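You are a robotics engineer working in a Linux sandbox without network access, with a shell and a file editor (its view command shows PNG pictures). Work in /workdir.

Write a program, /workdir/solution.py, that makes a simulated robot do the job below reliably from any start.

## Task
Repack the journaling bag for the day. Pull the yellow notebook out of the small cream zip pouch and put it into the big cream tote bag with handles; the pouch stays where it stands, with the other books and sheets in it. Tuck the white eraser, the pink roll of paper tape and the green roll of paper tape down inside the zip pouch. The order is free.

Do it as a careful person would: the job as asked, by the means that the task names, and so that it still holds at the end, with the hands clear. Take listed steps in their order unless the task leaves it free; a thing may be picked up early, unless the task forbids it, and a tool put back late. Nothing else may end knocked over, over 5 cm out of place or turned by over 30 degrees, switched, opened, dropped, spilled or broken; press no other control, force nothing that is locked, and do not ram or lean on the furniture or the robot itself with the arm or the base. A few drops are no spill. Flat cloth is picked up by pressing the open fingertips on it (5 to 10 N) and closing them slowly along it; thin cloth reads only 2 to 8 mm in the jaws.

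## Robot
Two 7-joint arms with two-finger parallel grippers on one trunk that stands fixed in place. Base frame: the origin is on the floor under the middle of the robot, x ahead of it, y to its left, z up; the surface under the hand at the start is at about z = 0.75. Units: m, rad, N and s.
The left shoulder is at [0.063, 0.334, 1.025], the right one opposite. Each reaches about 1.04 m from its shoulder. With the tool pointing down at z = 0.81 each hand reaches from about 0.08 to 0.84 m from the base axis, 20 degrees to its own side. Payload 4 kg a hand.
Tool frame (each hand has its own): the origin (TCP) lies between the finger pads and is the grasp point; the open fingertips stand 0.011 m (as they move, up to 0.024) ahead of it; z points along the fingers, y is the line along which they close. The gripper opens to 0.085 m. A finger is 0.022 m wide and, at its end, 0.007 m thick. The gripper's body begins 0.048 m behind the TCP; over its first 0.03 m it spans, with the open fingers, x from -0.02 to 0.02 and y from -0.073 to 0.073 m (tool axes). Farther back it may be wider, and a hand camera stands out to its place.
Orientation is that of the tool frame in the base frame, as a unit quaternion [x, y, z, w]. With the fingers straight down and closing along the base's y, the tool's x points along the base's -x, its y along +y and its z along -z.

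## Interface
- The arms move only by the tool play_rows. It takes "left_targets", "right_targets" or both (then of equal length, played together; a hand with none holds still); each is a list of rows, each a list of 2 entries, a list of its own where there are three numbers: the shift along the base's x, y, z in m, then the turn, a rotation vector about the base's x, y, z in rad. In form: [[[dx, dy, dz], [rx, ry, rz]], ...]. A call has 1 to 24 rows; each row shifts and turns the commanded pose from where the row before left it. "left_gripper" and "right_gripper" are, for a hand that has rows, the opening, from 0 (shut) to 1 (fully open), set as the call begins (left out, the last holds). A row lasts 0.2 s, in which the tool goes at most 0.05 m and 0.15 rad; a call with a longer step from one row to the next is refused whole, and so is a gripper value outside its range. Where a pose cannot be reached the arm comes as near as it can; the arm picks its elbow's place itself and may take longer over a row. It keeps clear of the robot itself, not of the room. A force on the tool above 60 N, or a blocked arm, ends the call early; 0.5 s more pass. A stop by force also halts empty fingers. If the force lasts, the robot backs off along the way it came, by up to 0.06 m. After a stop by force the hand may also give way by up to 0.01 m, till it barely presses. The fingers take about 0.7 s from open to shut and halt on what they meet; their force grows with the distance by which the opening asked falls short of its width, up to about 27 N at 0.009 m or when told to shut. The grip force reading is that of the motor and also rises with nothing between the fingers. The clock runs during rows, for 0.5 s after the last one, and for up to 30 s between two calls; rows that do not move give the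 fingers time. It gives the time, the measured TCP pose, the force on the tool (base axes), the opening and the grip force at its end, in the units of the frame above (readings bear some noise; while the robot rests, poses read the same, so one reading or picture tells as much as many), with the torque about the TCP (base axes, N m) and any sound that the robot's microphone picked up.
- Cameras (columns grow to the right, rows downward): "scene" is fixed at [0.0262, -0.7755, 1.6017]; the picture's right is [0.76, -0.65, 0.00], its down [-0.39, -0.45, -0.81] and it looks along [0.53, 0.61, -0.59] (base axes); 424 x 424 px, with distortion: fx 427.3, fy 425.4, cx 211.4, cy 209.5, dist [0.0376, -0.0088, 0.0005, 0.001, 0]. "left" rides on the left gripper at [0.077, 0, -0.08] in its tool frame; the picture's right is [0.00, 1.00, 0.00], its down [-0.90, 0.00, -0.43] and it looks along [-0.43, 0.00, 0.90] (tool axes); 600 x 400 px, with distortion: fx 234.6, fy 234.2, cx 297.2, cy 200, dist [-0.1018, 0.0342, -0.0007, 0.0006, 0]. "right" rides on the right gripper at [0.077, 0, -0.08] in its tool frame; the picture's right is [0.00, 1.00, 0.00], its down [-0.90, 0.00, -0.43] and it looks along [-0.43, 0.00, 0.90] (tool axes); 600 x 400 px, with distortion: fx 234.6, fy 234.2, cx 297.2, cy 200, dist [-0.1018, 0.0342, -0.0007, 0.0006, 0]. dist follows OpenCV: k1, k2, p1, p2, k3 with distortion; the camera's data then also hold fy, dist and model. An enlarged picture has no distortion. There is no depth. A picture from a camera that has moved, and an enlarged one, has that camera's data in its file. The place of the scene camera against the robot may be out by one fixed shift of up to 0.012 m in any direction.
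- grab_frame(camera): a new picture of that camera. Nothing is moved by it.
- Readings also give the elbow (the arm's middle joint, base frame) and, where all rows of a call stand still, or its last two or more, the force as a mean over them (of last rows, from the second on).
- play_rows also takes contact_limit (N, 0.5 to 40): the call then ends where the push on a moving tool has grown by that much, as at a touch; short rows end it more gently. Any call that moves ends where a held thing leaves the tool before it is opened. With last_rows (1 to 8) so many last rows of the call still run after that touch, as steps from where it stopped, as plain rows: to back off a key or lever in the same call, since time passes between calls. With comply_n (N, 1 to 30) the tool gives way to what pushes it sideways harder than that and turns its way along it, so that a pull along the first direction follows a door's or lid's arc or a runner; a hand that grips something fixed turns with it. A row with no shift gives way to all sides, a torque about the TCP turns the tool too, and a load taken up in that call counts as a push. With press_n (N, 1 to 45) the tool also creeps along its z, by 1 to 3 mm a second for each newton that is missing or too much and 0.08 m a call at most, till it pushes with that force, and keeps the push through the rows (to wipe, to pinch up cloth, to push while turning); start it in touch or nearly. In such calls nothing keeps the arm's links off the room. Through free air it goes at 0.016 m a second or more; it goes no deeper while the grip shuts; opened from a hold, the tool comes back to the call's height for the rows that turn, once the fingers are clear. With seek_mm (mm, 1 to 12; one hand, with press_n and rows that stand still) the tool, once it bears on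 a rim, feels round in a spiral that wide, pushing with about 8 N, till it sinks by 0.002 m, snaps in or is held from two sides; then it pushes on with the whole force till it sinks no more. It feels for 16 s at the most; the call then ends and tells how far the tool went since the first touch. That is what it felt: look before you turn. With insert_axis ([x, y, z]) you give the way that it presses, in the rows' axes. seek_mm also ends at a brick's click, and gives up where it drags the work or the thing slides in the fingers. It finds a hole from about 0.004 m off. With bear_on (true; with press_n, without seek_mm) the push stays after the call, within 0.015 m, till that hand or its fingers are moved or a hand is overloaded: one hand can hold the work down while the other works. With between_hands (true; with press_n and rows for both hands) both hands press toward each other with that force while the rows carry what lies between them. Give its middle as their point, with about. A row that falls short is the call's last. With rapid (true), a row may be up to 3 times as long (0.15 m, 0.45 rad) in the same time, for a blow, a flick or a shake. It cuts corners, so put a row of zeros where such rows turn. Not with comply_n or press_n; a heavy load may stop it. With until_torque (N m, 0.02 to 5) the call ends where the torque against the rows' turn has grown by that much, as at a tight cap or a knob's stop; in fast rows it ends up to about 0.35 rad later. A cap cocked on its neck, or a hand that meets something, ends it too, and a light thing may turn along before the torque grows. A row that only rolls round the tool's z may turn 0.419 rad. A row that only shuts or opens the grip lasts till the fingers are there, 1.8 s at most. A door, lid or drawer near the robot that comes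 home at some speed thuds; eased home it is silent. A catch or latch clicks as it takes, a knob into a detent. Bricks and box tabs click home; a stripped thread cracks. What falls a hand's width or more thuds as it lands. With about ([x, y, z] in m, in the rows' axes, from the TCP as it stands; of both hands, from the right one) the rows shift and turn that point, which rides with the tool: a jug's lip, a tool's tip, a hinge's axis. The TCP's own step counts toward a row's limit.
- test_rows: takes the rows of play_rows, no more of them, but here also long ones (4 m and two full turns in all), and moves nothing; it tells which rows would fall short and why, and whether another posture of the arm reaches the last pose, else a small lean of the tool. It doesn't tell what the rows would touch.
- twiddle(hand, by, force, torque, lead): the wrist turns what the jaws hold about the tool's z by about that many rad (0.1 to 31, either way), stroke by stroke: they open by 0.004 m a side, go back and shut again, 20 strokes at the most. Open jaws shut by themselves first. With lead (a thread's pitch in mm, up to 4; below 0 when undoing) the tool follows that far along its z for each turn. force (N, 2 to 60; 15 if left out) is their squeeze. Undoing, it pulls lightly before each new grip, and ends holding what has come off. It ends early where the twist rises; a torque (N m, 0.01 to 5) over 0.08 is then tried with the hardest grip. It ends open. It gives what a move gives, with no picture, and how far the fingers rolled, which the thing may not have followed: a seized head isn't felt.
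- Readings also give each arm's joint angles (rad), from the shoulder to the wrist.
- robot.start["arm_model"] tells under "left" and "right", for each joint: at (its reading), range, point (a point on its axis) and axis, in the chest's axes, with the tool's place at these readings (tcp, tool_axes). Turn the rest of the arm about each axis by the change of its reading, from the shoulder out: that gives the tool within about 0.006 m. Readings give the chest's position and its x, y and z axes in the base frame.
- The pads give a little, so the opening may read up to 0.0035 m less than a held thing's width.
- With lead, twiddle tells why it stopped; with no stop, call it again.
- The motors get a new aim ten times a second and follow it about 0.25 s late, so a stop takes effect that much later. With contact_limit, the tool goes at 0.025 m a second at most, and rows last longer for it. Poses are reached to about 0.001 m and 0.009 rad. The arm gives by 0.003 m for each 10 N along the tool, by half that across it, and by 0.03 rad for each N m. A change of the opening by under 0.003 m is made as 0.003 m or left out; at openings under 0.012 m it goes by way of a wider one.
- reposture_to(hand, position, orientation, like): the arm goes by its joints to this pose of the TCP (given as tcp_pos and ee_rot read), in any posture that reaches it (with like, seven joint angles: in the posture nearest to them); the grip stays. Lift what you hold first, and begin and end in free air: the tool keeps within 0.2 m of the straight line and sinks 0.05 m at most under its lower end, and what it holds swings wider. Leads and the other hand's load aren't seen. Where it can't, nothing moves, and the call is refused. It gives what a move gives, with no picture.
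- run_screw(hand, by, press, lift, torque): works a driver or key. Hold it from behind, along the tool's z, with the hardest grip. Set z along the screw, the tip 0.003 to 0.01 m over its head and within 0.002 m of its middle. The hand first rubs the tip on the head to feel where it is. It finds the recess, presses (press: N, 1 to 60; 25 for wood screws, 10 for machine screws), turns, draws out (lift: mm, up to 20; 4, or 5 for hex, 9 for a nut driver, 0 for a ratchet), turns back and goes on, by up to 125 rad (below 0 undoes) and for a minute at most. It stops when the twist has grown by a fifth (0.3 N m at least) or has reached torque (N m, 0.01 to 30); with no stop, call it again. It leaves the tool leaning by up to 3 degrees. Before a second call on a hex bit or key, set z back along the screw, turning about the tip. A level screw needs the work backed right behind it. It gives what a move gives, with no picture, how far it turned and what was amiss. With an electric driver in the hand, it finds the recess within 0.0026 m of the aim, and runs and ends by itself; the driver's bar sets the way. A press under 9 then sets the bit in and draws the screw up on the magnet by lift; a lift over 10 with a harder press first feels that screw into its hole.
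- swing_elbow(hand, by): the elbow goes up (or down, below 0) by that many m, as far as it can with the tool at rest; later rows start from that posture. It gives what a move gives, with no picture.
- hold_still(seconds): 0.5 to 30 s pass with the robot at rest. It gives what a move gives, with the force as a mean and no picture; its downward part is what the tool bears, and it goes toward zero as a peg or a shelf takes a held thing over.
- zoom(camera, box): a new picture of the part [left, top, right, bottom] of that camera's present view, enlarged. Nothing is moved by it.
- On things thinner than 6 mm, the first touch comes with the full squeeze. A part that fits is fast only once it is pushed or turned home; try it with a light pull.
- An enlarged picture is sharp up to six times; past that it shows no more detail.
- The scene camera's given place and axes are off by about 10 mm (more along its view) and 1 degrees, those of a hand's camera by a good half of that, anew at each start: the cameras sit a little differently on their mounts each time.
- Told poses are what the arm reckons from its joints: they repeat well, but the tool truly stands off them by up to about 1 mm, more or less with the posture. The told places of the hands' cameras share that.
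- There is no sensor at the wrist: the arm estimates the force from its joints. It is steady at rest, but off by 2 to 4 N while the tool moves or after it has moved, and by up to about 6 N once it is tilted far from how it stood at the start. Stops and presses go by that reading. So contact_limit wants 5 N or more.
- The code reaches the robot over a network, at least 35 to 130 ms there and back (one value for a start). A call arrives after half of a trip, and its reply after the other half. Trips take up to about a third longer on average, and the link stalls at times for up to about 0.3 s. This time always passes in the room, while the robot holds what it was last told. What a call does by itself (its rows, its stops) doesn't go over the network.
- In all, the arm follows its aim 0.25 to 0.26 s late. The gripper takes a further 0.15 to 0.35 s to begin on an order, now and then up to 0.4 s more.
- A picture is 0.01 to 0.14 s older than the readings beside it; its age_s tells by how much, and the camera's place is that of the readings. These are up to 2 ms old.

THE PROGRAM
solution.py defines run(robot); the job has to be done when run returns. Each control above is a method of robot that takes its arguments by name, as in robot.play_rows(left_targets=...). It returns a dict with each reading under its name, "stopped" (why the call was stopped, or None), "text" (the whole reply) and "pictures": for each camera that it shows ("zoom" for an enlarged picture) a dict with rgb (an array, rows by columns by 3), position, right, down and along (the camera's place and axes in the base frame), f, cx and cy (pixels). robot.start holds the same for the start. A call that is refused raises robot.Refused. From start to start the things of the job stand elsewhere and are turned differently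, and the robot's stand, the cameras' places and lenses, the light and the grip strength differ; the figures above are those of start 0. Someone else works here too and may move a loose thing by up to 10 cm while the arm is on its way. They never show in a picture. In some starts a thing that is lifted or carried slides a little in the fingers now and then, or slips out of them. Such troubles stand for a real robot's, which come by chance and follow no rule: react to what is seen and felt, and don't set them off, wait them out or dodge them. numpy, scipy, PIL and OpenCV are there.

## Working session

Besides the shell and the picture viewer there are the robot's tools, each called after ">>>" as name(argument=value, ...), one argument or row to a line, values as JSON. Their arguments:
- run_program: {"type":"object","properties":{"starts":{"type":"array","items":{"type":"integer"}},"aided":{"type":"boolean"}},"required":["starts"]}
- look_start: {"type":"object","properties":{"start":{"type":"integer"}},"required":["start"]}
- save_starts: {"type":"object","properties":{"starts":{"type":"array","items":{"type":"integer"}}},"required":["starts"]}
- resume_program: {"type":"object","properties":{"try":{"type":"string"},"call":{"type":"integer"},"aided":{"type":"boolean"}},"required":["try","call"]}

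Start 0 reads:
time: 0.0
left_tcp_pos: [0.459, -0.0234, 1.1492]
left_ee_rot: [0.0, 1.0, 0.0, -0.001]
left_wrist_force: [0.0, 0.0, 0.0]
left_wrist_torque: [0.0, 0.0, 0.0]
left_grip_width: 0.0852
left_grasp_force: 0.0
left_joint angles: [0.675, 0.581, -0.12, 0.73, 0.068, 1.834, 2.384]
left_elbow: [0.2429, 0.1898, 1.377]
right_tcp_pos: [0.3112, -0.4454, 1.1944]
right_ee_rot: [0.0, 1.0, 0.001, 0.002]
right_wrist_force: [0.0, 0.0, 0.0]
right_wrist_torque: [0.0, 0.0, 0.0]
right_grip_width: 0.0852
right_grasp_force: 0.1
right_joint angles: [-0.63, -0.075, -0.169, 1.454, -0.016, 1.761, -2.684]
right_elbow: [0.0308, -0.3151, 1.444]
chest position: [-0.0, -0.0, 1.0248]
chest axes: [[1.0, 0.0, 0.0], [0.0, 1.0, 0.0], [0.0, 0.0, 1.0]]
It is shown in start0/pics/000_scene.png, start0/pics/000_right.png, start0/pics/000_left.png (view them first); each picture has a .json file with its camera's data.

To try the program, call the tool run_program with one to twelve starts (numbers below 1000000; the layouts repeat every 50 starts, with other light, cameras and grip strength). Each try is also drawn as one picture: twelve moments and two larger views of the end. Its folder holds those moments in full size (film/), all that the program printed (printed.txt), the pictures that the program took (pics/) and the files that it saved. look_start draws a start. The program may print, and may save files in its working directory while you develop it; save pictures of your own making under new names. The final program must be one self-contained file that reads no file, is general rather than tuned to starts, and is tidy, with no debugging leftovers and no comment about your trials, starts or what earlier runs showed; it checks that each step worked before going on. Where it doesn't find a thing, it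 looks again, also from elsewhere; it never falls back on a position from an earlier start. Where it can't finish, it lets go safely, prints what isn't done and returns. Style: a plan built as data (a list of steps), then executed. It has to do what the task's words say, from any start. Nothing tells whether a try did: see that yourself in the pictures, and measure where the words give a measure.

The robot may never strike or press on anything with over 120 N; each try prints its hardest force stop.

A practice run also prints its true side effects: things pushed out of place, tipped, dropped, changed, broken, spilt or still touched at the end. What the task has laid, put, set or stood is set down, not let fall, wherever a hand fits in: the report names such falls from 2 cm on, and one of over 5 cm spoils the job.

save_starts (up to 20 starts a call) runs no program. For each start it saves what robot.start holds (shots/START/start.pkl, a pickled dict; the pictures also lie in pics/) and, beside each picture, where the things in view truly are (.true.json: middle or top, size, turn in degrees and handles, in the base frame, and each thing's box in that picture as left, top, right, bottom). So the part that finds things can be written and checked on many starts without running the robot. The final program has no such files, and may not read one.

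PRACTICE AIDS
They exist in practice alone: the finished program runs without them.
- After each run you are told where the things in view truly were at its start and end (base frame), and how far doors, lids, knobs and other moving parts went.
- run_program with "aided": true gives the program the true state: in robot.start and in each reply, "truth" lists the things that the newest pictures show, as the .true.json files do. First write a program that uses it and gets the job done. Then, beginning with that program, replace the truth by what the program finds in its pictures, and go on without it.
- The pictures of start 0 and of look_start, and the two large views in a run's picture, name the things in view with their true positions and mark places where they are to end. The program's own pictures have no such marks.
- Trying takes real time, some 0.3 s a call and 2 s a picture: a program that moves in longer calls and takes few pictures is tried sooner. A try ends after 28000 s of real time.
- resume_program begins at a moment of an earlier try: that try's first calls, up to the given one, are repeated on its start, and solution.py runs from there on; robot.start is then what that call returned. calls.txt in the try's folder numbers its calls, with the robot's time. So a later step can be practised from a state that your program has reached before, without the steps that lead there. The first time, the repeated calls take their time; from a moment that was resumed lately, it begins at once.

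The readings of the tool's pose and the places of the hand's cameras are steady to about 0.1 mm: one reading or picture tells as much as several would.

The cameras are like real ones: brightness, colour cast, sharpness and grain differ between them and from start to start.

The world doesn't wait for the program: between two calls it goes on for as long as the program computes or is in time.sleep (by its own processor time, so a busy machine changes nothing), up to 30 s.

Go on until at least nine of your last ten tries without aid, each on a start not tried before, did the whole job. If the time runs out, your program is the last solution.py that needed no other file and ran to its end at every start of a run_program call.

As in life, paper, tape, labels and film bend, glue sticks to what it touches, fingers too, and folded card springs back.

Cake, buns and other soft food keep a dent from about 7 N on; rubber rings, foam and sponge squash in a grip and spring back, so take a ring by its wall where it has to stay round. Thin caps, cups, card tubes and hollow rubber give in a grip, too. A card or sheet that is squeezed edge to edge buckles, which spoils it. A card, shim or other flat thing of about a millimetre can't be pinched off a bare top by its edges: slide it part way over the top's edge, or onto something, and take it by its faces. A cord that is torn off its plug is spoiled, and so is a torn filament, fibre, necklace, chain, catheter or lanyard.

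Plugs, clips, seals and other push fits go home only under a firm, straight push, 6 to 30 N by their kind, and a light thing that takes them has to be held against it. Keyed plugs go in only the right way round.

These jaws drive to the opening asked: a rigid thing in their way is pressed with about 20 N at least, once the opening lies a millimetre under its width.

```bash
cd /workdir; ls -laR . | head -60; cat start0/pics/*.json; nproc; free -g; python3 -c "import cv2, numpy, scipy, sys; print(cv2.__version__, numpy.__version__, scipy.__version__, sys.version)"
```

```text
.:
total 16
drwxr-xr-x  4 agent agent 4096 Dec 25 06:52 .
drwxr-xr-x 22 root  root  4096 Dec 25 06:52 ..
drwxr-xr-x  2 agent agent 4096 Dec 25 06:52 pics
drwxr-xr-x  3 agent agent 4096 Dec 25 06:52 start0

./pics:
total 8
drwxr-xr-x 2 agent agent 4096 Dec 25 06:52 .
drwxr-xr-x 4 agent agent 4096 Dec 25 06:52 ..

./start0:
total 12
drwxr-xr-x 3 agent agent 4096 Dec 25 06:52 .
drwxr-xr-x 4 agent agent 4096 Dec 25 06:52 ..
drwxr-xr-x 2 agent agent 4096 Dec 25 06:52 pics

./start0/pics:
total 936
drwxr-xr-x 2 agent agent   4096 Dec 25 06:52 .
drwxr-xr-x 3 agent agent   4096 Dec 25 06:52 ..
-rw-r--r-- 1 agent agent    273 Jan  1  1970 000_left.json
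-rw-r--r-- 1 agent agent 302033 Jan  1  1970 000_left.png
-rw-r--r-- 1 agent agent    271 Jan  1  1970 000_right.json
-rw-r--r-- 1 agent agent 348285 Jan  1  1970 000_right.png
-rw-r--r-- 1 agent agent    274 Jan  1  1970 000_scene.json
-rw-r--r-- 1 agent agent 281491 Jan  1  1970 000_scene.png
{"position": [0.3817, -0.0236, 1.23], "right": [0.0004, 1.0, 0.0005], "down": [0.9032, -0.0006, 0.4291], "along": [0.4291, 0.0003, -0.9032], "f": 234.6, "cx": 297.2, "cy": 200.0, "fy": 234.2, "dist": [-0.1018, 0.0342, -0.0007, 0.0006, 0], "model": "radial", "age_s": 0.021}{"position": [0.2345, -0.4458, 1.274], "right": [0.0011, 1.0, 0.002], "down": [0.9014, -0.0019, 0.433], "along": [0.433, 0.0013, -0.9014], "f": 234.6, "cx": 297.2, "cy": 200.0, "fy": 234.2, "dist": [-0.1018, 0.0342, -0.0007, 0.0006, 0], "model": "radial", "age_s": 0.045}{"position": [0.0262, -0.7755, 1.6017], "right": [0.7585, -0.6516, 0.0], "down": [-0.386, -0.4493, -0.8057], "along": [0.525, 0.6112, -0.5923], "f": 427.3, "cx": 211.4, "cy": 209.5, "fy": 425.4, "dist": [0.0376, -0.0088, 0.0005, 0.001, 0], "model": "radial", "age_s": 0.051}2
               total        used        free      shared  buff/cache   available
Mem:               3           0           3           0           0           3
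Swap:              0           0           0
4.12.0 2.3.5 1.16.1 3.13.15 (main, Aug  5 2026, 12:25:43) [GCC 15.3.0]
```

View /workdir/start0/pics/000_scene.png

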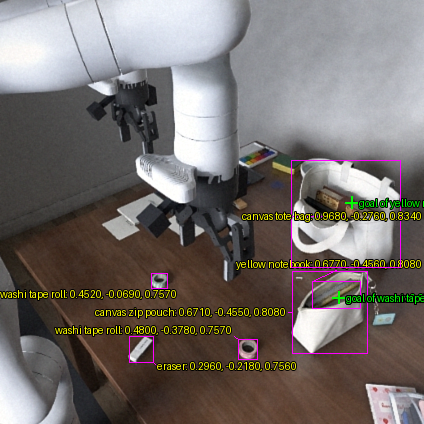

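View /workdir/start0/pics/000_right.png

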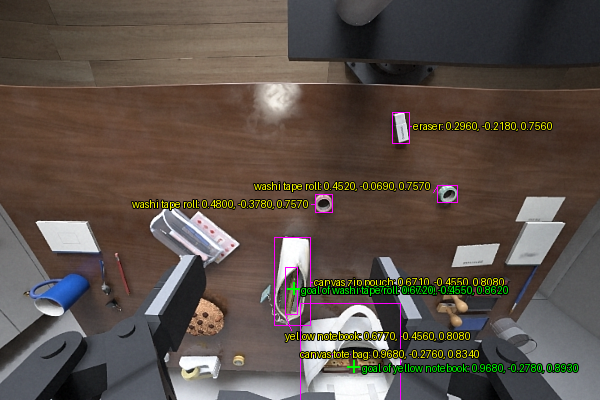

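View /workdir/start0/pics/000_left.png

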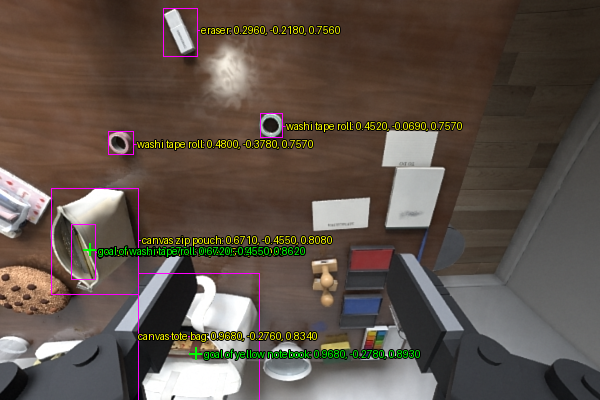

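>>> save_starts(
  starts=[0,1,2,3,4,5,6,7,8,9,10,11,12,13,14,15,16,17,18,19],
)

```text
shots/0: start.pkl, pics/000_scene.true.json, pics/000_right.true.json, pics/000_left.true.json
shots/1: start.pkl, pics/000_scene.true.json, pics/000_right.true.json, pics/000_left.true.json
shots/2: start.pkl, pics/000_scene.true.json, pics/000_right.true.json, pics/000_left.true.json
shots/3: start.pkl, pics/000_scene.true.json, pics/000_right.true.json, pics/000_left.true.json
shots/4: start.pkl, pics/000_scene.true.json, pics/000_right.true.json, pics/000_left.true.json
shots/5: start.pkl, pics/000_scene.true.json, pics/000_right.true.json, pics/000_left.true.json
shots/6: start.pkl, pics/000_scene.true.json, pics/000_right.true.json, pics/000_left.true.json
shots/7: start.pkl, pics/000_scene.true.json, pics/000_right.true.json, pics/000_left.true.json
shots/8: start.pkl, pics/000_scene.true.json, pics/000_right.true.json, pics/000_left.true.json
shots/9: start.pkl, pics/000_scene.true.json, pics/000_right.true.json, pics/000_left.true.json
shots/10: start.pkl, pics/000_scene.true.json, pics/000_right.true.json, pics/000_left.true.json
shots/11: start.pkl, pics/000_scene.true.json, pics/000_right.true.json, pics/000_left.true.json
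shots/12: start.pkl, pics/000_scene.true.json, pics/000_right.true.json, pics/000_left.true.json
shots/13: start.pkl, pics/000_scene.true.json, pics/000_right.true.json, pics/000_left.true.json
shots/14: start.pkl, pics/000_scene.true.json, pics/000_right.true.json, pics/000_left.true.json
shots/15: start.pkl, pics/000_scene.true.json, pics/000_right.true.json, pics/000_left.true.json
shots/16: start.pkl, pics/000_scene.true.json, pics/000_right.true.json, pics/000_left.true.json
shots/17: start.pkl, pics/000_scene.true.json, pics/000_right.true.json, pics/000_left.true.json
shots/18: start.pkl, pics/000_scene.true.json, pics/000_right.true.json, pics/000_left.true.json
shots/19: start.pkl, pics/000_scene.true.json, pics/000_right.true.json, pics/000_left.true.json
```

>>> look_start(
  start=1,
)

```text
time: 0.0
left_tcp_pos: [0.336, 0.1698, 1.2251]
left_ee_rot: [0.0, 1.0, 0.0, 0.0]
left_wrist_force: [0.0, 0.0, 0.0]
left_wrist_torque: [0.0, 0.0, 0.0]
left_grip_width: 0.0853
left_grasp_force: 0.1
left_joint angles: [0.494, 0.042, -0.03, 1.241, 0.002, 1.859, 2.618]
left_elbow: [0.078, 0.326, 1.4452]
right_tcp_pos: [0.3643, -0.0919, 1.1493]
right_ee_rot: [-0.001, 1.0, 0.001, 0.0]
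right_wrist_force: [0.0, 0.0, 0.0]
right_wrist_torque: [0.0, 0.0, 0.0]
right_grip_width: 0.0853
right_grasp_force: 0.1
right_joint angles: [0.593, 0.176, -0.084, 1.333, 0.014, 1.632, 2.468]
right_elbow: [0.124, -0.2938, 1.4389]
chest position: [0.0, -0.0003, 1.0248]
chest axes: [[1.0, -0.0002, 0.0], [0.0002, 1.0, 0.0], [0.0, 0.0, 1.0]]
pictures: runs/002_start1/pics/000_scene.png, runs/002_start1/pics/000_right.png, runs/002_start1/pics/000_left.png
```

```bash
cd /workdir; ls -R shots/0 runs; cat shots/0/pics/000_scene.true.json; echo; cat shots/0/pics/000_right.true.json; echo; python3 -c "
import pickle
d=pickle.load(open('shots/0/start.pkl','rb'))
for k,v in d.items():
    if k=='pictures':
        for c,p in v.items(): print(c,{kk:(vv if kk!='rgb' else vv.shape) for kk,vv in p.items()})
    else: print(k,repr(v))
"
```

```text
runs:
002_start1

runs/002_start1:
pics

runs/002_start1/pics:
000_left.json
000_left.png
000_right.json
000_right.png
000_scene.json
000_scene.png

shots/0:
pics
start.pkl

shots/0/pics:
000_left.json
000_left.png
000_left.true.json
000_right.json
000_right.png
000_right.true.json
000_scene.json
000_scene.png
000_scene.true.json
{"time_s": 0.0, "things": [{"name": "yellow notebook", "centre": [0.677, -0.456, 0.808], "size": [0.114, 0.156, 0.01], "yaw": 82.0, "tilt": 90, "foot_top_z": [0.751, 0.865], "box": [312, 281, 360, 308]}, {"name": "canvas tote bag", "centre": [0.968, -0.276, 0.834], "corners": [[1.055, -0.398, 0.751], [1.05, -0.152, 0.751], [0.81, -0.212, 0.901], [0.821, -0.365, 0.893]], "top_z": 0.959, "box": [291, 160, 400, 267]}, {"name": "eraser", "centre": [0.296, -0.218, 0.756], "size": [0.062, 0.022, 0.012], "yaw": -161.0, "tilt": 0, "foot_top_z": [0.75, 0.762], "box": [129, 336, 153, 362]}, {"name": "canvas zip pouch", "centre":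 [0.671, -0.455, 0.808], "corners": [[0.759, -0.435, 0.75], [0.592, -0.413, 0.75], [0.583, -0.476, 0.751], [0.751, -0.499, 0.75]], "top_z": 0.878, "box": [292, 271, 367, 353]}, {"name": "washi tape roll", "centre": [0.48, -0.378, 0.757], "size": [0.042, 0.042, 0.015], "yaw": 70.0, "tilt": 0, "foot_top_z": [0.75, 0.765], "box": [238, 339, 257, 359]}, {"name": "washi tape roll", "centre": [0.452, -0.069, 0.757], "size": [0.042, 0.042, 0.015], "yaw": -22.0, "tilt": 0, "foot_top_z": [0.75, 0.765], "box": [151, 273, 167, 288]}]}
{"time_s": 0.0, "things": [{"name": "yellow notebook", "centre": [0.677, -0.456, 0.808], "size": [0.114, 0.156, 0.01], "yaw": 82.0, "tilt": 90, "foot_top_z": [0.751, 0.865], "box": [285, 267, 297, 314]}, {"name": "canvas tote bag", "centre": [0.968, -0.276, 0.834], "corners": [[1.055, -0.398, 0.751], [1.05, -0.152, 0.751], [0.81, -0.212, 0.901], [0.821, -0.365, 0.893]], "top_z": 0.959, "box": [300, 303, 400, 404]}, {"name": "eraser", "centre": [0.296, -0.218, 0.756], "size": [0.062, 0.022, 0.012], "yaw": -161.0, "tilt": 0, "foot_top_z": [0.75, 0.762], "box": [392, 112, 409, 143]}, {"name": "canvas zip pouch", "centre": [0.671, -0.455, 0.808], "corners": [[0.759, -0.435, 0.75], [0.592, -0.413, 0.75], [0.583, -0.476, 0.751], [0.751, -0.499, 0.75]], "top_z": 0.878, "box": [274, 237, 310, 325]}, {"name": "washi tape roll", "centre": [0.48, -0.378, 0.757], "size": [0.042, 0.042, 0.015], "yaw": 70.0, "tilt": 0, "foot_top_z": [0.75, 0.765], "box": [315, 194, 332, 212]}, {"name": "washi tape roll", "centre": [0.452, -0.069, 0.757], "size": [0.042, 0.042, 0.015], "yaw": -22.0, "tilt": 0, "foot_top_z": [0.75, 0.765], "box": [437, 185, 457, 202]}]}
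stopped None
text 'time: 0.0\nleft_tcp_pos: [0.459, -0.0234, 1.1492]\nleft_ee_rot: [0.0, 1.0, 0.0, -0.001]\nleft_wrist_force: [0.0, 0.0, 0.0]\nleft_wrist_torque: [0.0, 0.0, 0.0]\nleft_grip_width: 0.0852\nleft_grasp_force: 0.0\nleft_joint angles: [0.675, 0.581, -0.12, 0.73, 0.068, 1.834, 2.384]\nleft_elbow: [0.2429, 0.1898, 1.377]\nright_tcp_pos: [0.3112, -0.4454, 1.1944]\nright_ee_rot: [0.0, 1.0, 0.001, 0.002]\nright_wrist_force: [0.0, 0.0, 0.0]\nright_wrist_torque: [0.0, 0.0, 0.0]\nright_grip_width: 0.0852\nright_grasp_force: 0.1\nright_joint angles: [-0.63, -0.075, -0.169, 1.454, -0.016, 1.761, -2.684]\nright_elbow: [0.0308, -0.3151, 1.444]\nchest position: [-0.0, -0.0, 1.0248]\nchest axes: [[1.0, 0.0, 0.0], [0.0, 1.0, 0.0], [0.0, 0.0, 1.0]]'
time 0.0
left_tcp_pos [0.459, -0.0234, 1.1492]
left_ee_rot [0.0, 1.0, 0.0, -0.001]
left_wrist_force [0.0, 0.0, 0.0]
left_wrist_torque [0.0, 0.0, 0.0]
left_grip_width 0.0852
left_grasp_force 0.0
left_joint angles [0.675, 0.581, -0.12, 0.73, 0.068, 1.834, 2.384]
left_elbow [0.2429, 0.1898, 1.377]
right_tcp_pos [0.3112, -0.4454, 1.1944]
right_ee_rot [0.0, 1.0, 0.001, 0.002]
right_wrist_force [0.0, 0.0, 0.0]
right_wrist_torque [0.0, 0.0, 0.0]
right_grip_width 0.0852
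right_grasp_force 0.1
right_joint angles [-0.63, -0.075, -0.169, 1.454, -0.016, 1.761, -2.684]
right_elbow [0.0308, -0.3151, 1.444]
chest position [-0.0, -0.0, 1.0248]
chest axes [[1.0, 0.0, 0.0], [0.0, 1.0, 0.0], [0.0, 0.0, 1.0]]
scene {'position': array([ 0.0262, -0.7755,  1.6017]), 'right': array([ 0.7585, -0.6516,  0.    ]), 'down': array([-0.386 , -0.4493, -0.8057]), 'along': array([ 0.525 ,  0.6112, -0.5923]), 'f': 427.3, 'cx': 211.4, 'cy': 209.5, 'fy': 425.4, 'dist': array([ 0.0376, -0.0088,  0.0005,  0.001 ,  0.    ]), 'model': 'radial', 'age_s': 0.051, 'rgb': (424, 424, 3)}
right {'position': array([ 0.2345, -0.4458,  1.274 ]), 'right': array([0.0011, 1.    , 0.002 ]), 'down': array([ 0.9014, -0.0019,  0.433 ]), 'along': array([ 0.433 ,  0.0013, -0.9014]), 'f': 234.6, 'cx': 297.2, 'cy': 200.0, 'fy': 234.2, 'dist': array([-0.1018,  0.0342, -0.0007,  0.0006,  0.    ]), 'model': 'radial', 'age_s': 0.045, 'rgb': (400, 600, 3)}
left {'position': array([ 0.3817, -0.0236,  1.23  ]), 'right': array([4.e-04, 1.e+00, 5.e-04]), 'down': array([ 9.032e-01, -6.000e-04,  4.291e-01]), 'along': array([ 4.291e-01,  3.000e-04, -9.032e-01]), 'f': 234.6, 'cx': 297.2, 'cy': 200.0, 'fy': 234.2, 'dist': array([-0.1018,  0.0342, -0.0007,  0.0006,  0.    ]), 'model': 'radial', 'age_s': 0.021, 'rgb': (400, 600, 3)}
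arm_model {'left': {'at': [0.67492, 0.58207, -0.12043, 0.72937, 0.06789, 1.83417, 2.3836], 'range': [[-3.05433, 3.05433], [-2.19911, 2.19911], [-3.05433, 3.05433], [0.03491, 2.53073], [-3.05433, 3.05433], [-2.04204, 2.04204], [-3.05433, 3.05433]], 'point': [[0.06, 0.33, -0.1284], [0.0634, 0.3342, 0.0], [0.1576, 0.2669, 0.1757], [0.2435, 0.1901, 0.3519], [0.3852, 0.0472, 0.4063], [0.4594, -0.0233, 0.4338], [0.4591, -0.0233, 0.2663]], 'axis': [[0.0, 0.0, -1.0], [0.6249, 0.7807, 0.0], [0.4292, -0.3435, 0.8354], [0.6987, 0.7124, -0.066], [0.7015, -0.6639, 0.2591], [0.6875, 0.7262, -0.0005], [-0.0013, 0.0005, -1.0]], 'slides': [False, False, False, False, False, False, False], 'tcp': [0.4589, -0.0232, 0.1243], 'tool_axes': [[-1.0, 0.0, 0.0013], [0.0, 1.0, 0.0005], [-0.0013, 0.0005, -1.0]]}, 'right': {'at': [-0.62954, -0.07453, -0.1686, 1.45334, -0.01588, 1.76016, -2.68362], 'range': [[-3.05433, 3.05433], [-2.19911, 2.19911], [-3.05433, 3.05433], [0.03491, 2.53073], [-3.05433, 3.05433], [-2.04204, 2.04204], [-3.05433, 3.05433]], 'point': [[0.06, -0.33, -0.1284], [0.0568, -0.3343, 0.0], [0.0404, -0.3303, 0.2098], [0.0306, -0.3154, 0.4195], [0.2169, -0.4003, 0.459], [0.3102, -0.4462, 0.4791], [0.3108, -0.4457, 0.3116]], 'axis': [[0.0, 0.0, 1.0], [0.5888, 0.8083, 0.0], [0.0601, -0.0438, -0.9972], [0.4452, 0.8954, -0.0125], [-0.8802, 0.435, -0.1897], [0.4425, 0.8968, 0.0031], [-0.0027, -0.0022, 1.0]], 'slides': [False, False, False, False, False, False, False], 'tcp': [0.3112, -0.4454, 0.1696], 'tool_axes': [[-1.0, 0.0004, -0.0027], [0.0004, 1.0, 0.0022], [0.0027, 0.0022, -1.0]]}}
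```

>>> save_starts(
  starts=[20,21,22,23,24,25,26,27,28,29,30,31,32,33,34,35,36,37,38,39],
)

```text
shots/20: start.pkl, pics/000_scene.true.json, pics/000_right.true.json, pics/000_left.true.json
shots/21: start.pkl, pics/000_scene.true.json, pics/000_right.true.json, pics/000_left.true.json
shots/22: start.pkl, pics/000_scene.true.json, pics/000_right.true.json, pics/000_left.true.json
shots/23: start.pkl, pics/000_scene.true.json, pics/000_right.true.json, pics/000_left.true.json
shots/24: start.pkl, pics/000_scene.true.json, pics/000_right.true.json, pics/000_left.true.json
shots/25: start.pkl, pics/000_scene.true.json, pics/000_right.true.json, pics/000_left.true.json
shots/26: start.pkl, pics/000_scene.true.json, pics/000_right.true.json, pics/000_left.true.json
shots/27: start.pkl, pics/000_scene.true.json, pics/000_right.true.json, pics/000_left.true.json
shots/28: start.pkl, pics/000_scene.true.json, pics/000_right.true.json, pics/000_left.true.json
shots/29: start.pkl, pics/000_scene.true.json, pics/000_right.true.json, pics/000_left.true.json
shots/30: start.pkl, pics/000_scene.true.json, pics/000_right.true.json, pics/000_left.true.json
shots/31: start.pkl, pics/000_scene.true.json, pics/000_right.true.json, pics/000_left.true.json
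shots/32: start.pkl, pics/000_scene.true.json, pics/000_right.true.json, pics/000_left.true.json
shots/33: start.pkl, pics/000_scene.true.json, pics/000_right.true.json, pics/000_left.true.json
shots/34: start.pkl, pics/000_scene.true.json, pics/000_right.true.json, pics/000_left.true.json
shots/35: start.pkl, pics/000_scene.true.json, pics/000_right.true.json, pics/000_left.true.json
shots/36: start.pkl, pics/000_scene.true.json, pics/000_right.true.json, pics/000_left.true.json
shots/37: start.pkl, pics/000_scene.true.json, pics/000_right.true.json, pics/000_left.true.json
shots/38: start.pkl, pics/000_scene.true.json, pics/000_right.true.json, pics/000_left.true.json
shots/39: start.pkl, pics/000_scene.true.json, pics/000_right.true.json, pics/000_left.true.json
```

>>> save_starts(
  starts=[40,41,42,43,44,45,46,47,48,49],
)

```text
shots/40: start.pkl, pics/000_scene.true.json, pics/000_right.true.json, pics/000_left.true.json
shots/41: start.pkl, pics/000_scene.true.json, pics/000_right.true.json, pics/000_left.true.json
shots/42: start.pkl, pics/000_scene.true.json, pics/000_right.true.json, pics/000_left.true.json
shots/43: start.pkl, pics/000_scene.true.json, pics/000_right.true.json, pics/000_left.true.json
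shots/44: start.pkl, pics/000_scene.true.json, pics/000_right.true.json, pics/000_left.true.json
shots/45: start.pkl, pics/000_scene.true.json, pics/000_right.true.json, pics/000_left.true.json
shots/46: start.pkl, pics/000_scene.true.json, pics/000_right.true.json, pics/000_left.true.json
shots/47: start.pkl, pics/000_scene.true.json, pics/000_right.true.json, pics/000_left.true.json
shots/48: start.pkl, pics/000_scene.true.json, pics/000_right.true.json, pics/000_left.true.json
shots/49: start.pkl, pics/000_scene.true.json, pics/000_right.true.json, pics/000_left.true.json
```

```bash
cd /workdir; mkdir -p dev v; cat > dev/lay.py <<'E'
import json,pickle,glob,numpy as np,cv2
for s in range(50):
    d=pickle.load(open(f'shots/{s}/start.pkl','rb'))
    T={}
    for c in ['scene','left','right']:
        for t in json.load(open(f'shots/{s}/pics/000_{c}.true.json'))['things']:
            T[(t['name'],tuple(t['centre']))]=t
    o=f"{s:2d} L{d['left_tcp_pos']} R{d['right_tcp_pos']}\n    "
    for (n,c),t in sorted(T.items()):
        o+=f" {n.split()[-1][:5]}{list(c)}" + (f"y{t['yaw']:.0f}" if 'yaw' in t and 'washi' not in n else '')
    print(o)
E
python3 dev/lay.py
```

```text
 0 L[0.459, -0.0234, 1.1492] R[0.3112, -0.4454, 1.1944]
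     bag[0.968, -0.276, 0.834] pouch[0.671, -0.455, 0.808] erase[0.296, -0.218, 0.756]y-161 roll[0.452, -0.069, 0.757] roll[0.48, -0.378, 0.757] noteb[0.677, -0.456, 0.808]y82
 1 L[0.336, 0.1698, 1.2251] R[0.3643, -0.0919, 1.1493]
     bag[1.018, 0.174, 0.834] pouch[0.721, -0.005, 0.808] erase[0.506, -0.125, 0.756]y-146 roll[0.555, 0.297, 0.757] roll[0.61, 0.179, 0.757] noteb[0.727, -0.006, 0.808]y82
 2 L[0.3546, 0.1262, 1.1492] R[0.3979, -0.2302, 1.1831]
     bag[0.968, -0.076, 0.834] pouch[0.671, -0.255, 0.808] erase[0.233, -0.092, 0.756]y-147 roll[0.467, 0.17, 0.757] roll[0.791, 0.116, 0.757] noteb[0.677, -0.256, 0.808]y82
 3 L[0.3585, 0.114, 1.1491] R[0.3045, -0.2209, 1.2383]
     bag[0.968, -0.026, 0.834] pouch[0.671, -0.205, 0.808] erase[0.492, -0.061, 0.756]y-133 roll[0.421, 0.082, 0.757] roll[0.592, -0.076, 0.757] noteb[0.677, -0.206, 0.808]y82
 4 L[0.3735, 0.2678, 1.204] R[0.3559, -0.1203, 1.1492]
     bag[0.968, 0.124, 0.834] pouch[0.671, -0.055, 0.808] erase[0.484, 0.131, 0.756]y31 roll[0.456, 0.365, 0.757] roll[0.663, 0.13, 0.757] noteb[0.677, -0.056, 0.808]y82
 5 L[0.3404, 0.1601, 1.1738] R[0.3543, -0.1265, 1.149]
     bag[0.968, 0.124, 0.834] pouch[0.671, -0.055, 0.808] erase[0.346, -0.159, 0.756]y144 roll[0.435, 0.153, 0.757] roll[0.534, -0.087, 0.757] noteb[0.677, -0.056, 0.808]y82
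 6 L[0.3475, 0.1435, 1.1826] R[0.4052, -0.217, 1.1704]
     bag[0.968, -0.026, 0.834] pouch[0.671, -0.205, 0.808] erase[0.629, -0.111, 0.756]y-69 card[0.666, -0.231, 0.807] sheet[0.663, -0.229, 0.807] sheet[0.663, -0.228, 0.805] roll[0.401, 0.228, 0.757] roll[0.711, 0.183, 0.757] noteb[0.677, -0.206, 0.808]y82
 7 L[0.3547, 0.1256, 1.1767] R[0.3367, -0.167, 1.1956]
     bag[0.968, 0.024, 0.834] pouch[0.671, -0.155, 0.808] erase[0.22, -0.147, 0.756]y96 roll[0.323, 0.098, 0.757] roll[0.517, 0.294, 0.757] noteb[0.677, -0.156, 0.808]y82
 8 L[0.4152, 0.197, 1.1492] R[0.4278, -0.1693, 1.1494]
     bag[0.968, 0.124, 0.834] pouch[0.671, -0.055, 0.808] erase[0.318, 0.013, 0.756]y-125 noteb[0.67, -0.07, 0.802]y83 cover[0.671, -0.062, 0.803] card[0.666, -0.082, 0.807] pen[0.56, -0.321, 0.76]y-142 book[0.593, -0.283, 0.752]y-45 cover[0.594, -0.284, 0.755] sheet[0.663, -0.079, 0.807] sheet[0.663, -0.078, 0.805] roll[0.638, -0.16, 0.757] roll[0.767, 0.33, 0.757] noteb[0.677, -0.056, 0.808]y82 cover[0.678, -0.049, 0.807] pull[0.759, -0.078, 0.877]
 9 L[0.4592, -0.023, 1.1741] R[0.3485, -0.4164, 1.1691]
     bag[0.968, -0.176, 0.834] pouch[0.671, -0.355, 0.808] erase[0.421, -0.367, 0.756]y145 roll[0.69, -0.156, 0.757] roll[0.724, -0.241, 0.757] noteb[0.677, -0.356, 0.808]y82
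10 L[0.4195, 0.1888, 1.1492] R[0.3511, -0.1347, 1.1984]
     bag[0.968, 0.024, 0.834] pouch[0.671, -0.155, 0.808] erase[0.458, 0.037, 0.756]y-32 roll[0.701, 0.09, 0.757] roll[0.804, 0.24, 0.757] noteb[0.677, -0.156, 0.808]y82
11 L[0.4086, 0.2092, 1.1491] R[0.312, -0.5718, 1.1492]
     bag[1.018, 0.024, 0.834] pouch[0.721, -0.155, 0.808] erase[0.578, -0.08, 0.756]y128 roll[0.632, 0.154, 0.757] roll[0.708, 0.183, 0.757] noteb[0.727, -0.156, 0.808]y82
12 L[0.4595, -0.0231, 1.1496] R[0.4392, -0.4472, 1.1496]
     bag[0.968, -0.276, 0.834] pouch[0.671, -0.455, 0.808] erase[0.327, -0.234, 0.756]y28 noteb[0.67, -0.47, 0.802]y83 cover[0.671, -0.462, 0.803] card[0.666, -0.482, 0.807] slide[0.763, -0.465, 0.875]y169 sheet[0.663, -0.479, 0.807] sheet[0.663, -0.478, 0.805] roll[0.495, -0.077, 0.757] roll[0.602, -0.31, 0.757] book[0.679, -0.44, 0.803]y-89 cover[0.679, -0.433, 0.804] noteb[0.677, -0.456, 0.808]y82 cover[0.678, -0.449, 0.807] pull[0.759, -0.478, 0.877]
13 L[0.3585, 0.4085, 1.2126] R[0.3979, -0.4188, 1.1493]
     bag[0.968, 0.324, 0.834] pouch[0.671, 0.145, 0.808] erase[0.312, 0.501, 0.756]y-89 roll[0.511, 0.528, 0.757] roll[0.653, 0.53, 0.757] noteb[0.677, 0.144, 0.808]y82
14 L[0.459, 0.0252, 1.1493] R[0.3994, -0.3686, 1.149]
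     cover[0.679, -0.328, 0.8] bag[0.968, -0.176, 0.834] pouch[0.671, -0.355, 0.808] erase[0.385, -0.095, 0.756]y48 noteb[0.67, -0.37, 0.802]y83 cover[0.671, -0.362, 0.803] card[0.666, -0.382, 0.807] sheet[0.663, -0.379, 0.807] sheet[0.663, -0.378, 0.805] roll[0.626, -0.141, 0.757] roll[0.776, -0.027, 0.757] book[0.679, -0.34, 0.803]y-89 cover[0.679, -0.333, 0.804] noteb[0.677, -0.356, 0.808]y82 cover[0.678, -0.349, 0.807]
15 L[0.3678, 0.0791, 1.1491] R[0.3887, -0.2463, 1.1853]
     bag[0.968, -0.076, 0.834] pouch[0.671, -0.255, 0.808] erase[0.375, -0.373, 0.756]y-159 roll[0.575, 0.187, 0.757] roll[0.673, -0.109, 0.757] noteb[0.677, -0.256, 0.808]y82
16 L[0.456, 0.0602, 1.1492] R[0.2839, -0.2468, 1.248]
     bag[0.968, -0.176, 0.834] pouch[0.671, -0.355, 0.808] erase[0.469, -0.354, 0.756]y-53 roll[0.315, 0.085, 0.757] roll[0.493, -0.193, 0.757] noteb[0.677, -0.356, 0.808]y82
17 L[0.3422, 0.1568, 1.2107] R[0.3992, -0.2277, 1.1492]
     album[0.679, -0.23, 0.799]y-97 cover[0.679, -0.228, 0.8] bag[0.968, -0.076, 0.834] pouch[0.671, -0.255, 0.808] erase[0.46, 0.126, 0.756]y163 noteb[0.67, -0.27, 0.802]y83 cover[0.671, -0.262, 0.803] card[0.666, -0.281, 0.807] sheet[0.663, -0.279, 0.807] sheet[0.663, -0.278, 0.805] roll[0.531, 0.022, 0.757] roll[0.56, 0.255, 0.757] book[0.679, -0.239, 0.803]y-89 cover[0.68, -0.233, 0.804] noteb[0.677, -0.256, 0.808]y82 cover[0.678, -0.249, 0.807]
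18 L[0.3674, 0.0792, 1.149] R[0.3062, -0.2187, 1.2408]
     bag[0.968, -0.076, 0.834] pouch[0.671, -0.255, 0.808] erase[0.34, -0.205, 0.756]y166 roll[0.603, -0.029, 0.757] roll[0.728, -0.143, 0.757] noteb[0.677, -0.256, 0.808]y82
19 L[0.3725, 0.2694, 1.1491] R[0.3705, -0.0631, 1.1876]
     bag[0.968, 0.124, 0.834] pouch[0.671, -0.055, 0.808] erase[0.239, 0.062, 0.756]y58 roll[0.553, 0.319, 0.757] roll[0.694, 0.212, 0.757] noteb[0.677, -0.056, 0.808]y82
20 L[0.3442, 0.1515, 1.1812] R[0.3328, -0.549, 1.15]
     bag[0.968, 0.124, 0.834] pouch[0.671, -0.055, 0.808] erase[0.432, -0.148, 0.756]y-156 roll[0.451, 0.196, 0.757] roll[0.547, 0.227, 0.757] noteb[0.677, -0.056, 0.808]y82
21 L[0.3966, 0.2333, 1.1492] R[0.3612, -0.1045, 1.1727]
     bag[0.968, 0.124, 0.834] pouch[0.671, -0.055, 0.808] erase[0.278, 0.022, 0.756]y-102 roll[0.495, 0.429, 0.757] roll[0.643, 0.222, 0.757] noteb[0.677, -0.056, 0.808]y82
22 L[0.3451, 0.1495, 1.2275] R[0.3933, -0.238, 1.1818]
     bag[0.968, 0.024, 0.834] pouch[0.671, -0.155, 0.808] erase[0.611, -0.047, 0.756]y-142 roll[0.512, 0.139, 0.757] roll[0.696, 0.007, 0.757] noteb[0.677, -0.156, 0.808]y82
23 L[0.4275, 0.1696, 1.1491] R[0.3592, -0.1117, 1.1837]
     bag[0.968, 0.074, 0.834] pouch[0.671, -0.105, 0.808] erase[0.308, -0.123, 0.756]y35 roll[0.53, 0.166, 0.757] roll[0.635, 0.234, 0.757] noteb[0.677, -0.106, 0.808]y82
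24 L[0.3442, 0.1509, 1.2278] R[0.3593, -0.111, 1.1914]
     bag[0.968, 0.124, 0.834] pouch[0.671, -0.055, 0.808] erase[0.528, 0.09, 0.756]y-120 roll[0.667, 0.06, 0.757] roll[0.776, 0.287, 0.757] noteb[0.677, -0.056, 0.808]y82
25 L[0.365, 0.0879, 1.1491] R[0.3875, -0.2477, 1.149]
     bag[0.968, -0.076, 0.834] pouch[0.671, -0.255, 0.808] erase[0.41, -0.242, 0.756]y-142 noteb[0.67, -0.27, 0.802]y83 cover[0.671, -0.262, 0.803] card[0.666, -0.282, 0.807] sheet[0.663, -0.279, 0.807] sheet[0.663, -0.278, 0.805] roll[0.419, -0.007, 0.757] roll[0.498, 0.239, 0.757] noteb[0.677, -0.256, 0.808]y82 cover[0.678, -0.249, 0.807]
26 L[0.3866, 0.2486, 1.1494] R[0.3613, -0.1051, 1.1497]
     bag[0.968, 0.124, 0.834] pouch[0.671, -0.055, 0.808] erase[0.261, 0.111, 0.756]y-50 roll[0.319, -0.023, 0.757] roll[0.374, 0.327, 0.757] noteb[0.677, -0.056, 0.808]y82
27 L[0.4303, 0.1621, 1.1493] R[0.4042, -0.2195, 1.1727]
     bag[0.968, -0.026, 0.834] pouch[0.671, -0.205, 0.808] erase[0.358, -0.015, 0.756]y-171 card[0.666, -0.232, 0.807] sheet[0.663, -0.229, 0.807] sheet[0.663, -0.228, 0.805] roll[0.517, 0.15, 0.757] roll[0.581, -0.117, 0.757] noteb[0.677, -0.206, 0.808]y82
28 L[0.3564, 0.1215, 1.2007] R[0.3222, -0.1939, 1.2074]
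     bag[0.968, -0.076, 0.834] pouch[0.671, -0.255, 0.808] erase[0.468, -0.168, 0.756]y-78 roll[0.453, -0.028, 0.757] roll[0.7, 0.16, 0.757] noteb[0.677, -0.256, 0.808]y82
29 L[0.4291, 0.1656, 1.1487] R[0.353, -0.13, 1.2169]
     bag[0.968, 0.074, 0.834] pouch[0.671, -0.105, 0.808] erase[0.478, -0.135, 0.756]y64 roll[0.357, 0.119, 0.757] roll[0.404, 0.243, 0.757] noteb[0.677, -0.106, 0.808]y82
30 L[0.3371, 0.1673, 1.1758] R[0.3456, -0.1485, 1.1963]
     bag[0.968, 0.124, 0.834] pouch[0.671, -0.055, 0.808] erase[0.515, -0.059, 0.756]y-137 roll[0.491, 0.02, 0.757] roll[0.673, 0.116, 0.757] noteb[0.677, -0.056, 0.808]y82
31 L[0.3735, 0.3949, 1.1834] R[0.3718, 0.0599, 1.1697]
     bag[0.968, 0.424, 0.834] pouch[0.671, 0.245, 0.808] erase[0.286, 0.154, 0.756]y149 roll[0.324, 0.5, 0.757] roll[0.456, 0.315, 0.757] noteb[0.677, 0.244, 0.808]y82
32 L[0.3581, 0.115, 1.1495] R[0.3974, -0.2324, 1.1777]
     bag[0.968, -0.076, 0.834] pouch[0.671, -0.255, 0.808] erase[0.463, -0.186, 0.756]y-119 roll[0.488, 0.216, 0.757] roll[0.697, -0.061, 0.757] noteb[0.677, -0.256, 0.808]y82
33 L[0.3733, 0.395, 1.1832] R[0.3757, -0.0045, 1.2228]
     bag[0.968, 0.324, 0.834] pouch[0.671, 0.145, 0.808] erase[0.267, 0.202, 0.756]y-180 roll[0.429, 0.218, 0.757] roll[0.53, 0.699, 0.757] noteb[0.677, 0.144, 0.808]y82
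34 L[0.3598, 0.1102, 1.1492] R[0.419, -0.1895, 1.1492]
     cover[0.679, -0.128, 0.8] bag[0.968, 0.024, 0.834] pouch[0.671, -0.155, 0.808] erase[0.404, -0.15, 0.756]y-147 noteb[0.67, -0.17, 0.802]y83 cover[0.671, -0.162, 0.803] sheet[0.663, -0.179, 0.807] sheet[0.663, -0.178, 0.805] roll[0.701, 0.017, 0.757] roll[0.767, 0.028, 0.757] book[0.679, -0.14, 0.803]y-89 cover[0.68, -0.133, 0.804] noteb[0.677, -0.156, 0.808]y82 cover[0.678, -0.149, 0.807] pull[0.759, -0.178, 0.877]
35 L[0.4135, 0.201, 1.1494] R[0.3624, -0.1013, 1.1493]
     bag[0.968, 0.024, 0.834] pouch[0.671, -0.155, 0.808] erase[0.54, 0.164, 0.756]y32 roll[0.619, 0.155, 0.757] roll[0.833, 0.238, 0.757] noteb[0.677, -0.156, 0.808]y82
36 L[0.3726, -0.0539, 1.1726] R[0.3756, -0.5023, 1.1487]
     bag[0.968, -0.276, 0.834] pouch[0.671, -0.455, 0.808] erase[0.266, -0.463, 0.756]y153 card[0.666, -0.481, 0.807] sheet[0.663, -0.479, 0.807] sheet[0.663, -0.478, 0.805] roll[0.439, -0.094, 0.757] roll[0.731, -0.213, 0.757] noteb[0.677, -0.456, 0.808]y82
37 L[0.4214, 0.1829, 1.1492] R[0.3203, -0.5647, 1.1491]
     bag[0.968, 0.024, 0.834] pouch[0.671, -0.155, 0.808] erase[0.401, -0.111, 0.756]y156 roll[0.497, 0.128, 0.757] roll[0.545, 0.354, 0.757] noteb[0.677, -0.156, 0.808]y82
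38 L[0.4, 0.2273, 1.1489] R[0.4198, -0.188, 1.1487]
     cover[0.679, -0.128, 0.8] bag[0.968, 0.024, 0.834] pouch[0.671, -0.155, 0.808] erase[0.386, 0.011, 0.756]y41 noteb[0.67, -0.17, 0.802]y83 cover[0.671, -0.162, 0.803] card[0.666, -0.182, 0.807] sheet[0.663, -0.179, 0.807] sheet[0.663, -0.178, 0.805] roll[0.45, 0.169, 0.757] roll[0.77, 0.189, 0.757] book[0.679, -0.14, 0.803]y-89 cover[0.68, -0.133, 0.804] noteb[0.677, -0.156, 0.808]y82 cover[0.678, -0.149, 0.807] pull[0.759, -0.178, 0.877]
39 L[0.3713, 0.2718, 1.1731] R[0.3651, -0.0924, 1.1728]
     bag[0.968, 0.124, 0.834] pouch[0.671, -0.055, 0.808] erase[0.43, -0.046, 0.756]y145 roll[0.379, 0.391, 0.757] roll[0.459, 0.281, 0.757] noteb[0.677, -0.056, 0.808]y82
40 L[0.3615, 0.1042, 1.1942] R[0.2947, -0.5888, 1.1699]
     bag[0.968, -0.076, 0.834] pouch[0.671, -0.255, 0.808] erase[0.248, 0.044, 0.756]y127 roll[0.472, 0.265, 0.757] roll[0.554, -0.004, 0.757] noteb[0.677, -0.256, 0.808]y82
41 L[0.3364, 0.168, 1.1845] R[0.3528, -0.131, 1.2176]
     bag[0.968, 0.124, 0.834] pouch[0.671, -0.055, 0.808] erase[0.354, 0.02, 0.756]y-145 roll[0.489, 0.223, 0.757] roll[0.676, 0.146, 0.757] noteb[0.677, -0.056, 0.808]y82
42 L[0.3141, 0.2066, 1.2322] R[0.3439, -0.534, 1.1492]
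     bag[0.968, 0.074, 0.834] pouch[0.671, -0.105, 0.808] erase[0.64, 0.255, 0.756]y81 roll[0.504, 0.005, 0.757] roll[0.562, 0.416, 0.757] noteb[0.677, -0.106, 0.808]y82
43 L[0.3223, 0.4375, 1.1919] R[0.4602, -0.0021, 1.1765]
     pen[0.587, -0.027, 0.761]y43 bag[0.968, 0.424, 0.834] pouch[0.672, 0.245, 0.808] erase[0.629, 0.383, 0.756]y-6 highl[0.609, -0.037, 0.765]y43 pouch[0.582, -0.035, 0.765] pen[0.56, -0.021, 0.76]y-142 pen[0.612, -0.06, 0.761]y-137 book[0.593, 0.017, 0.752]y-45 cover[0.594, 0.016, 0.755] roll[0.556, 0.35, 0.757] roll[0.629, 0.508, 0.757] noteb[0.677, 0.244, 0.808]y82
44 L[0.3584, 0.1138, 1.1492] R[0.4156, -0.1966, 1.1498]
     pen[0.587, -0.327, 0.761]y43 bag[0.968, 0.124, 0.834] pouch[0.671, -0.055, 0.808] erase[0.55, -0.118, 0.756]y6 noteb[0.67, -0.07, 0.802]y83 card[0.666, -0.082, 0.807] pouch[0.582, -0.335, 0.765] pen[0.56, -0.321, 0.76]y-142 book[0.593, -0.283, 0.752]y-45 cover[0.594, -0.284, 0.755] sheet[0.663, -0.079, 0.807] sheet[0.663, -0.078, 0.805] roll[0.47, 0.085, 0.757] roll[0.725, 0.037, 0.757] noteb[0.677, -0.056, 0.808]y82
45 L[0.3717, 0.0582, 1.191] R[0.3917, -0.2422, 1.1492]
     bag[0.968, -0.076, 0.834] pouch[0.671, -0.255, 0.808] erase[0.449, -0.341, 0.756]y49 noteb[0.67, -0.27, 0.802]y83 cover[0.671, -0.262, 0.803] sheet[0.663, -0.278, 0.805] roll[0.443, 0.184, 0.757] roll[0.467, 0.096, 0.757] noteb[0.677, -0.256, 0.808]y82 cover[0.678, -0.249, 0.807]
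46 L[0.4208, 0.1849, 1.1493] R[0.4255, -0.1733, 1.149]
     bag[0.968, 0.124, 0.834] pouch[0.671, -0.055, 0.808] erase[0.644, 0.039, 0.756]y165 noteb[0.67, -0.07, 0.802]y83 cover[0.671, -0.062, 0.803] card[0.666, -0.082, 0.807] pen[0.56, -0.321, 0.76]y-142 book[0.593, -0.283, 0.752]y-45 cover[0.594, -0.284, 0.755] sheet[0.663, -0.079, 0.807] sheet[0.663, -0.078, 0.805] roll[0.528, -0.081, 0.757] roll[0.72, 0.018, 0.757] noteb[0.677, -0.056, 0.808]y82 cover[0.678, -0.049, 0.807] pull[0.759, -0.078, 0.877]
47 L[0.3026, 0.2231, 1.2296] R[0.3565, -0.1207, 1.15]
     bag[0.968, 0.124, 0.834] pouch[0.671, -0.055, 0.808] erase[0.367, 0.179, 0.756]y-63 roll[0.238, 0.257, 0.757] roll[0.506, 0.064, 0.757] noteb[0.677, -0.056, 0.808]y82
48 L[0.3568, 0.1198, 1.1491] R[0.3342, -0.1725, 1.1952]
     bag[0.968, 0.024, 0.834] pouch[0.671, -0.155, 0.808] erase[0.391, -0.151, 0.756]y59 roll[0.406, 0.211, 0.757] roll[0.519, 0.287, 0.757] noteb[0.677, -0.156, 0.808]y82
49 L[0.3696, 0.0713, 1.1492] R[0.3251, -0.1893, 1.2322]
     bag[0.968, -0.076, 0.834] pouch[0.671, -0.255, 0.808] erase[0.404, -0.268, 0.756]y61 roll[0.297, -0.036, 0.757] roll[0.35, 0.182, 0.757] noteb[0.677, -0.256, 0.808]y82
```

```bash
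cd /workdir; cat > dev/mont.py <<'E'
import pickle,sys,cv2,numpy as np
def load(s): return pickle.load(open(f'shots/{s}/start.pkl','rb'))
if __name__=='__main__':
    rows=[]
    for s in map(int,sys.argv[2:]):
        d=load(s)['pictures']
        r=np.hstack([cv2.resize(d['scene']['rgb'],(400,400)),d['left']['rgb'],d['right']['rgb']]).copy()
        cv2.putText(r,str(s),(5,25),0,0.8,(255,255,0),2)
        rows.append(r)
    cv2.imwrite(sys.argv[1],np.vstack(rows)[...,::-1])
E
python3 dev/mont.py v/a.png 1 8 13; python3 dev/mont.py v/b.png 12 33 43; cat shots/12/pics/000_right.true.json | python3 -c "
import json,sys
for t in json.load(sys.stdin)['things']: print(t)"
```

```text
{'name': 'yellow notebook', 'centre': [0.677, -0.456, 0.808], 'size': [0.114, 0.156, 0.01], 'yaw': 82.0, 'tilt': 90, 'foot_top_z': [0.751, 0.865], 'box': [289, 223, 304, 284]}
{'name': 'canvas tote bag', 'centre': [0.968, -0.276, 0.834], 'corners': [[1.055, -0.398, 0.751], [1.05, -0.152, 0.751], [0.81, -0.213, 0.901], [0.821, -0.365, 0.893]], 'top_z': 0.959, 'box': [305, 277, 414, 365]}
{'name': 'eraser', 'centre': [0.327, -0.234, 0.756], 'size': [0.062, 0.022, 0.012], 'yaw': 28.0, 'tilt': 0, 'foot_top_z': [0.75, 0.762], 'box': [402, 55, 425, 93]}
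{'name': 'canvas zip pouch', 'centre': [0.671, -0.455, 0.808], 'corners': [[0.759, -0.435, 0.75], [0.592, -0.413, 0.75], [0.583, -0.476, 0.751], [0.751, -0.499, 0.75]], 'top_z': 0.878, 'box': [278, 195, 318, 298]}
{'name': 'washi tape roll', 'centre': [0.495, -0.077, 0.757], 'size': [0.042, 0.042, 0.015], 'yaw': -86.0, 'tilt': 0, 'foot_top_z': [0.75, 0.765], 'box': [457, 151, 480, 172]}
{'name': 'washi tape roll', 'centre': [0.602, -0.31, 0.757], 'size': [0.042, 0.042, 0.015], 'yaw': -107.0, 'tilt': 0, 'foot_top_z': [0.75, 0.765], 'box': [350, 195, 370, 213]}
{'name': 'sticker sheet', 'centre': [0.663, -0.479, 0.807], 'corners': [[0.72, -0.485, 0.862], [0.605, -0.47, 0.862], [0.605, -0.473, 0.751], [0.72, -0.489, 0.751]], 'top_z': 0.862, 'own_corners': [[0.605, -0.473, 0.751], [0.72, -0.489, 0.751], [0.72, -0.485, 0.862], [0.605, -0.47, 0.862]], 'lies_open': 0.1}
{'name': 'sticker sheet', 'centre': [0.663, -0.478, 0.805], 'corners': [[0.723, -0.485, 0.859], [0.602, -0.469, 0.859], [0.602, -0.471, 0.751], [0.723, -0.487, 0.751]], 'top_z': 0.859, 'own_corners': [[0.602, -0.471, 0.751], [0.723, -0.487, 0.751], [0.723, -0.485, 0.859], [0.602, -0.469, 0.859]], 'lies_open': 0.1, 'box': [283, 240, 288, 272]}
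{'name': 'kraft card', 'centre': [0.666, -0.482, 0.807], 'corners': [[0.711, -0.485, 0.863], [0.622, -0.473, 0.863], [0.621, -0.477, 0.751], [0.711, -0.489, 0.751]], 'top_z': 0.863, 'own_corners': [[0.621, -0.477, 0.751], [0.711, -0.489, 0.751], [0.711, -0.485, 0.863], [0.622, -0.473, 0.863]], 'lies_open': 0.11}
{'name': 'grey notebook cover', 'centre': [0.671, -0.462, 0.803], 'handles': [[0.671, -0.461, 0.852]], 'moves': 'turns', 'axis': [-0.99, 0.13, 0.0], 'pivot': [0.671, -0.462, 0.752], 'now': -0.0, 'shut_open': [0.0, 180.0], 'box': [289, 228, 298, 279]}
{'name': 'grey notebook', 'centre': [0.67, -0.47, 0.802], 'size': [0.103, 0.144, 0.015], 'yaw': 83.0, 'tilt': 91, 'foot_top_z': [0.751, 0.854], 'box': [283, 229, 297, 279]}
{'name': 'yellow notebook cover', 'centre': [0.678, -0.449, 0.807], 'handles': [[0.678, -0.449, 0.857]], 'moves': 'turns', 'axis': [-0.99, 0.13, 0.0], 'pivot': [0.678, -0.45, 0.754], 'now': 0.0, 'shut_open': [0.0, 180.0], 'box': [295, 220, 306, 285]}
{'name': 'zip pull', 'centre': [0.759, -0.478, 0.877], 'handles': [[0.758, -0.48, 0.877]], 'moves': 'turns', 'axis': [0.95, -0.29, 0.05], 'pivot': [0.763, -0.464, 0.879], 'now': -5.7, 'shut_open': [0.0, 25.0], 'box': [281, 289, 292, 295]}
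{'name': 'white memo book', 'centre': [0.679, -0.44, 0.803], 'size': [0.104, 0.146, 0.011], 'yaw': -89.0, 'tilt': 90, 'foot_top_z': [0.751, 0.855], 'box': [297, 219, 311, 283]}
{'name': 'white memo book cover', 'centre': [0.679, -0.433, 0.804], 'handles': [[0.679, -0.434, 0.853]], 'moves': 'turns', 'axis': [-0.99, 0.14, 0.0], 'pivot': [0.679, -0.433, 0.752], 'now': -0.0, 'shut_open': [0.0, 180.0], 'box': [302, 233, 312, 283]}
{'name': 'pouch zip slider', 'centre': [0.763, -0.465, 0.875], 'size': [0.011, 0.009, 0.005], 'yaw': 169.0, 'tilt': 4, 'foot_top_z': [0.873, 0.878]}
```

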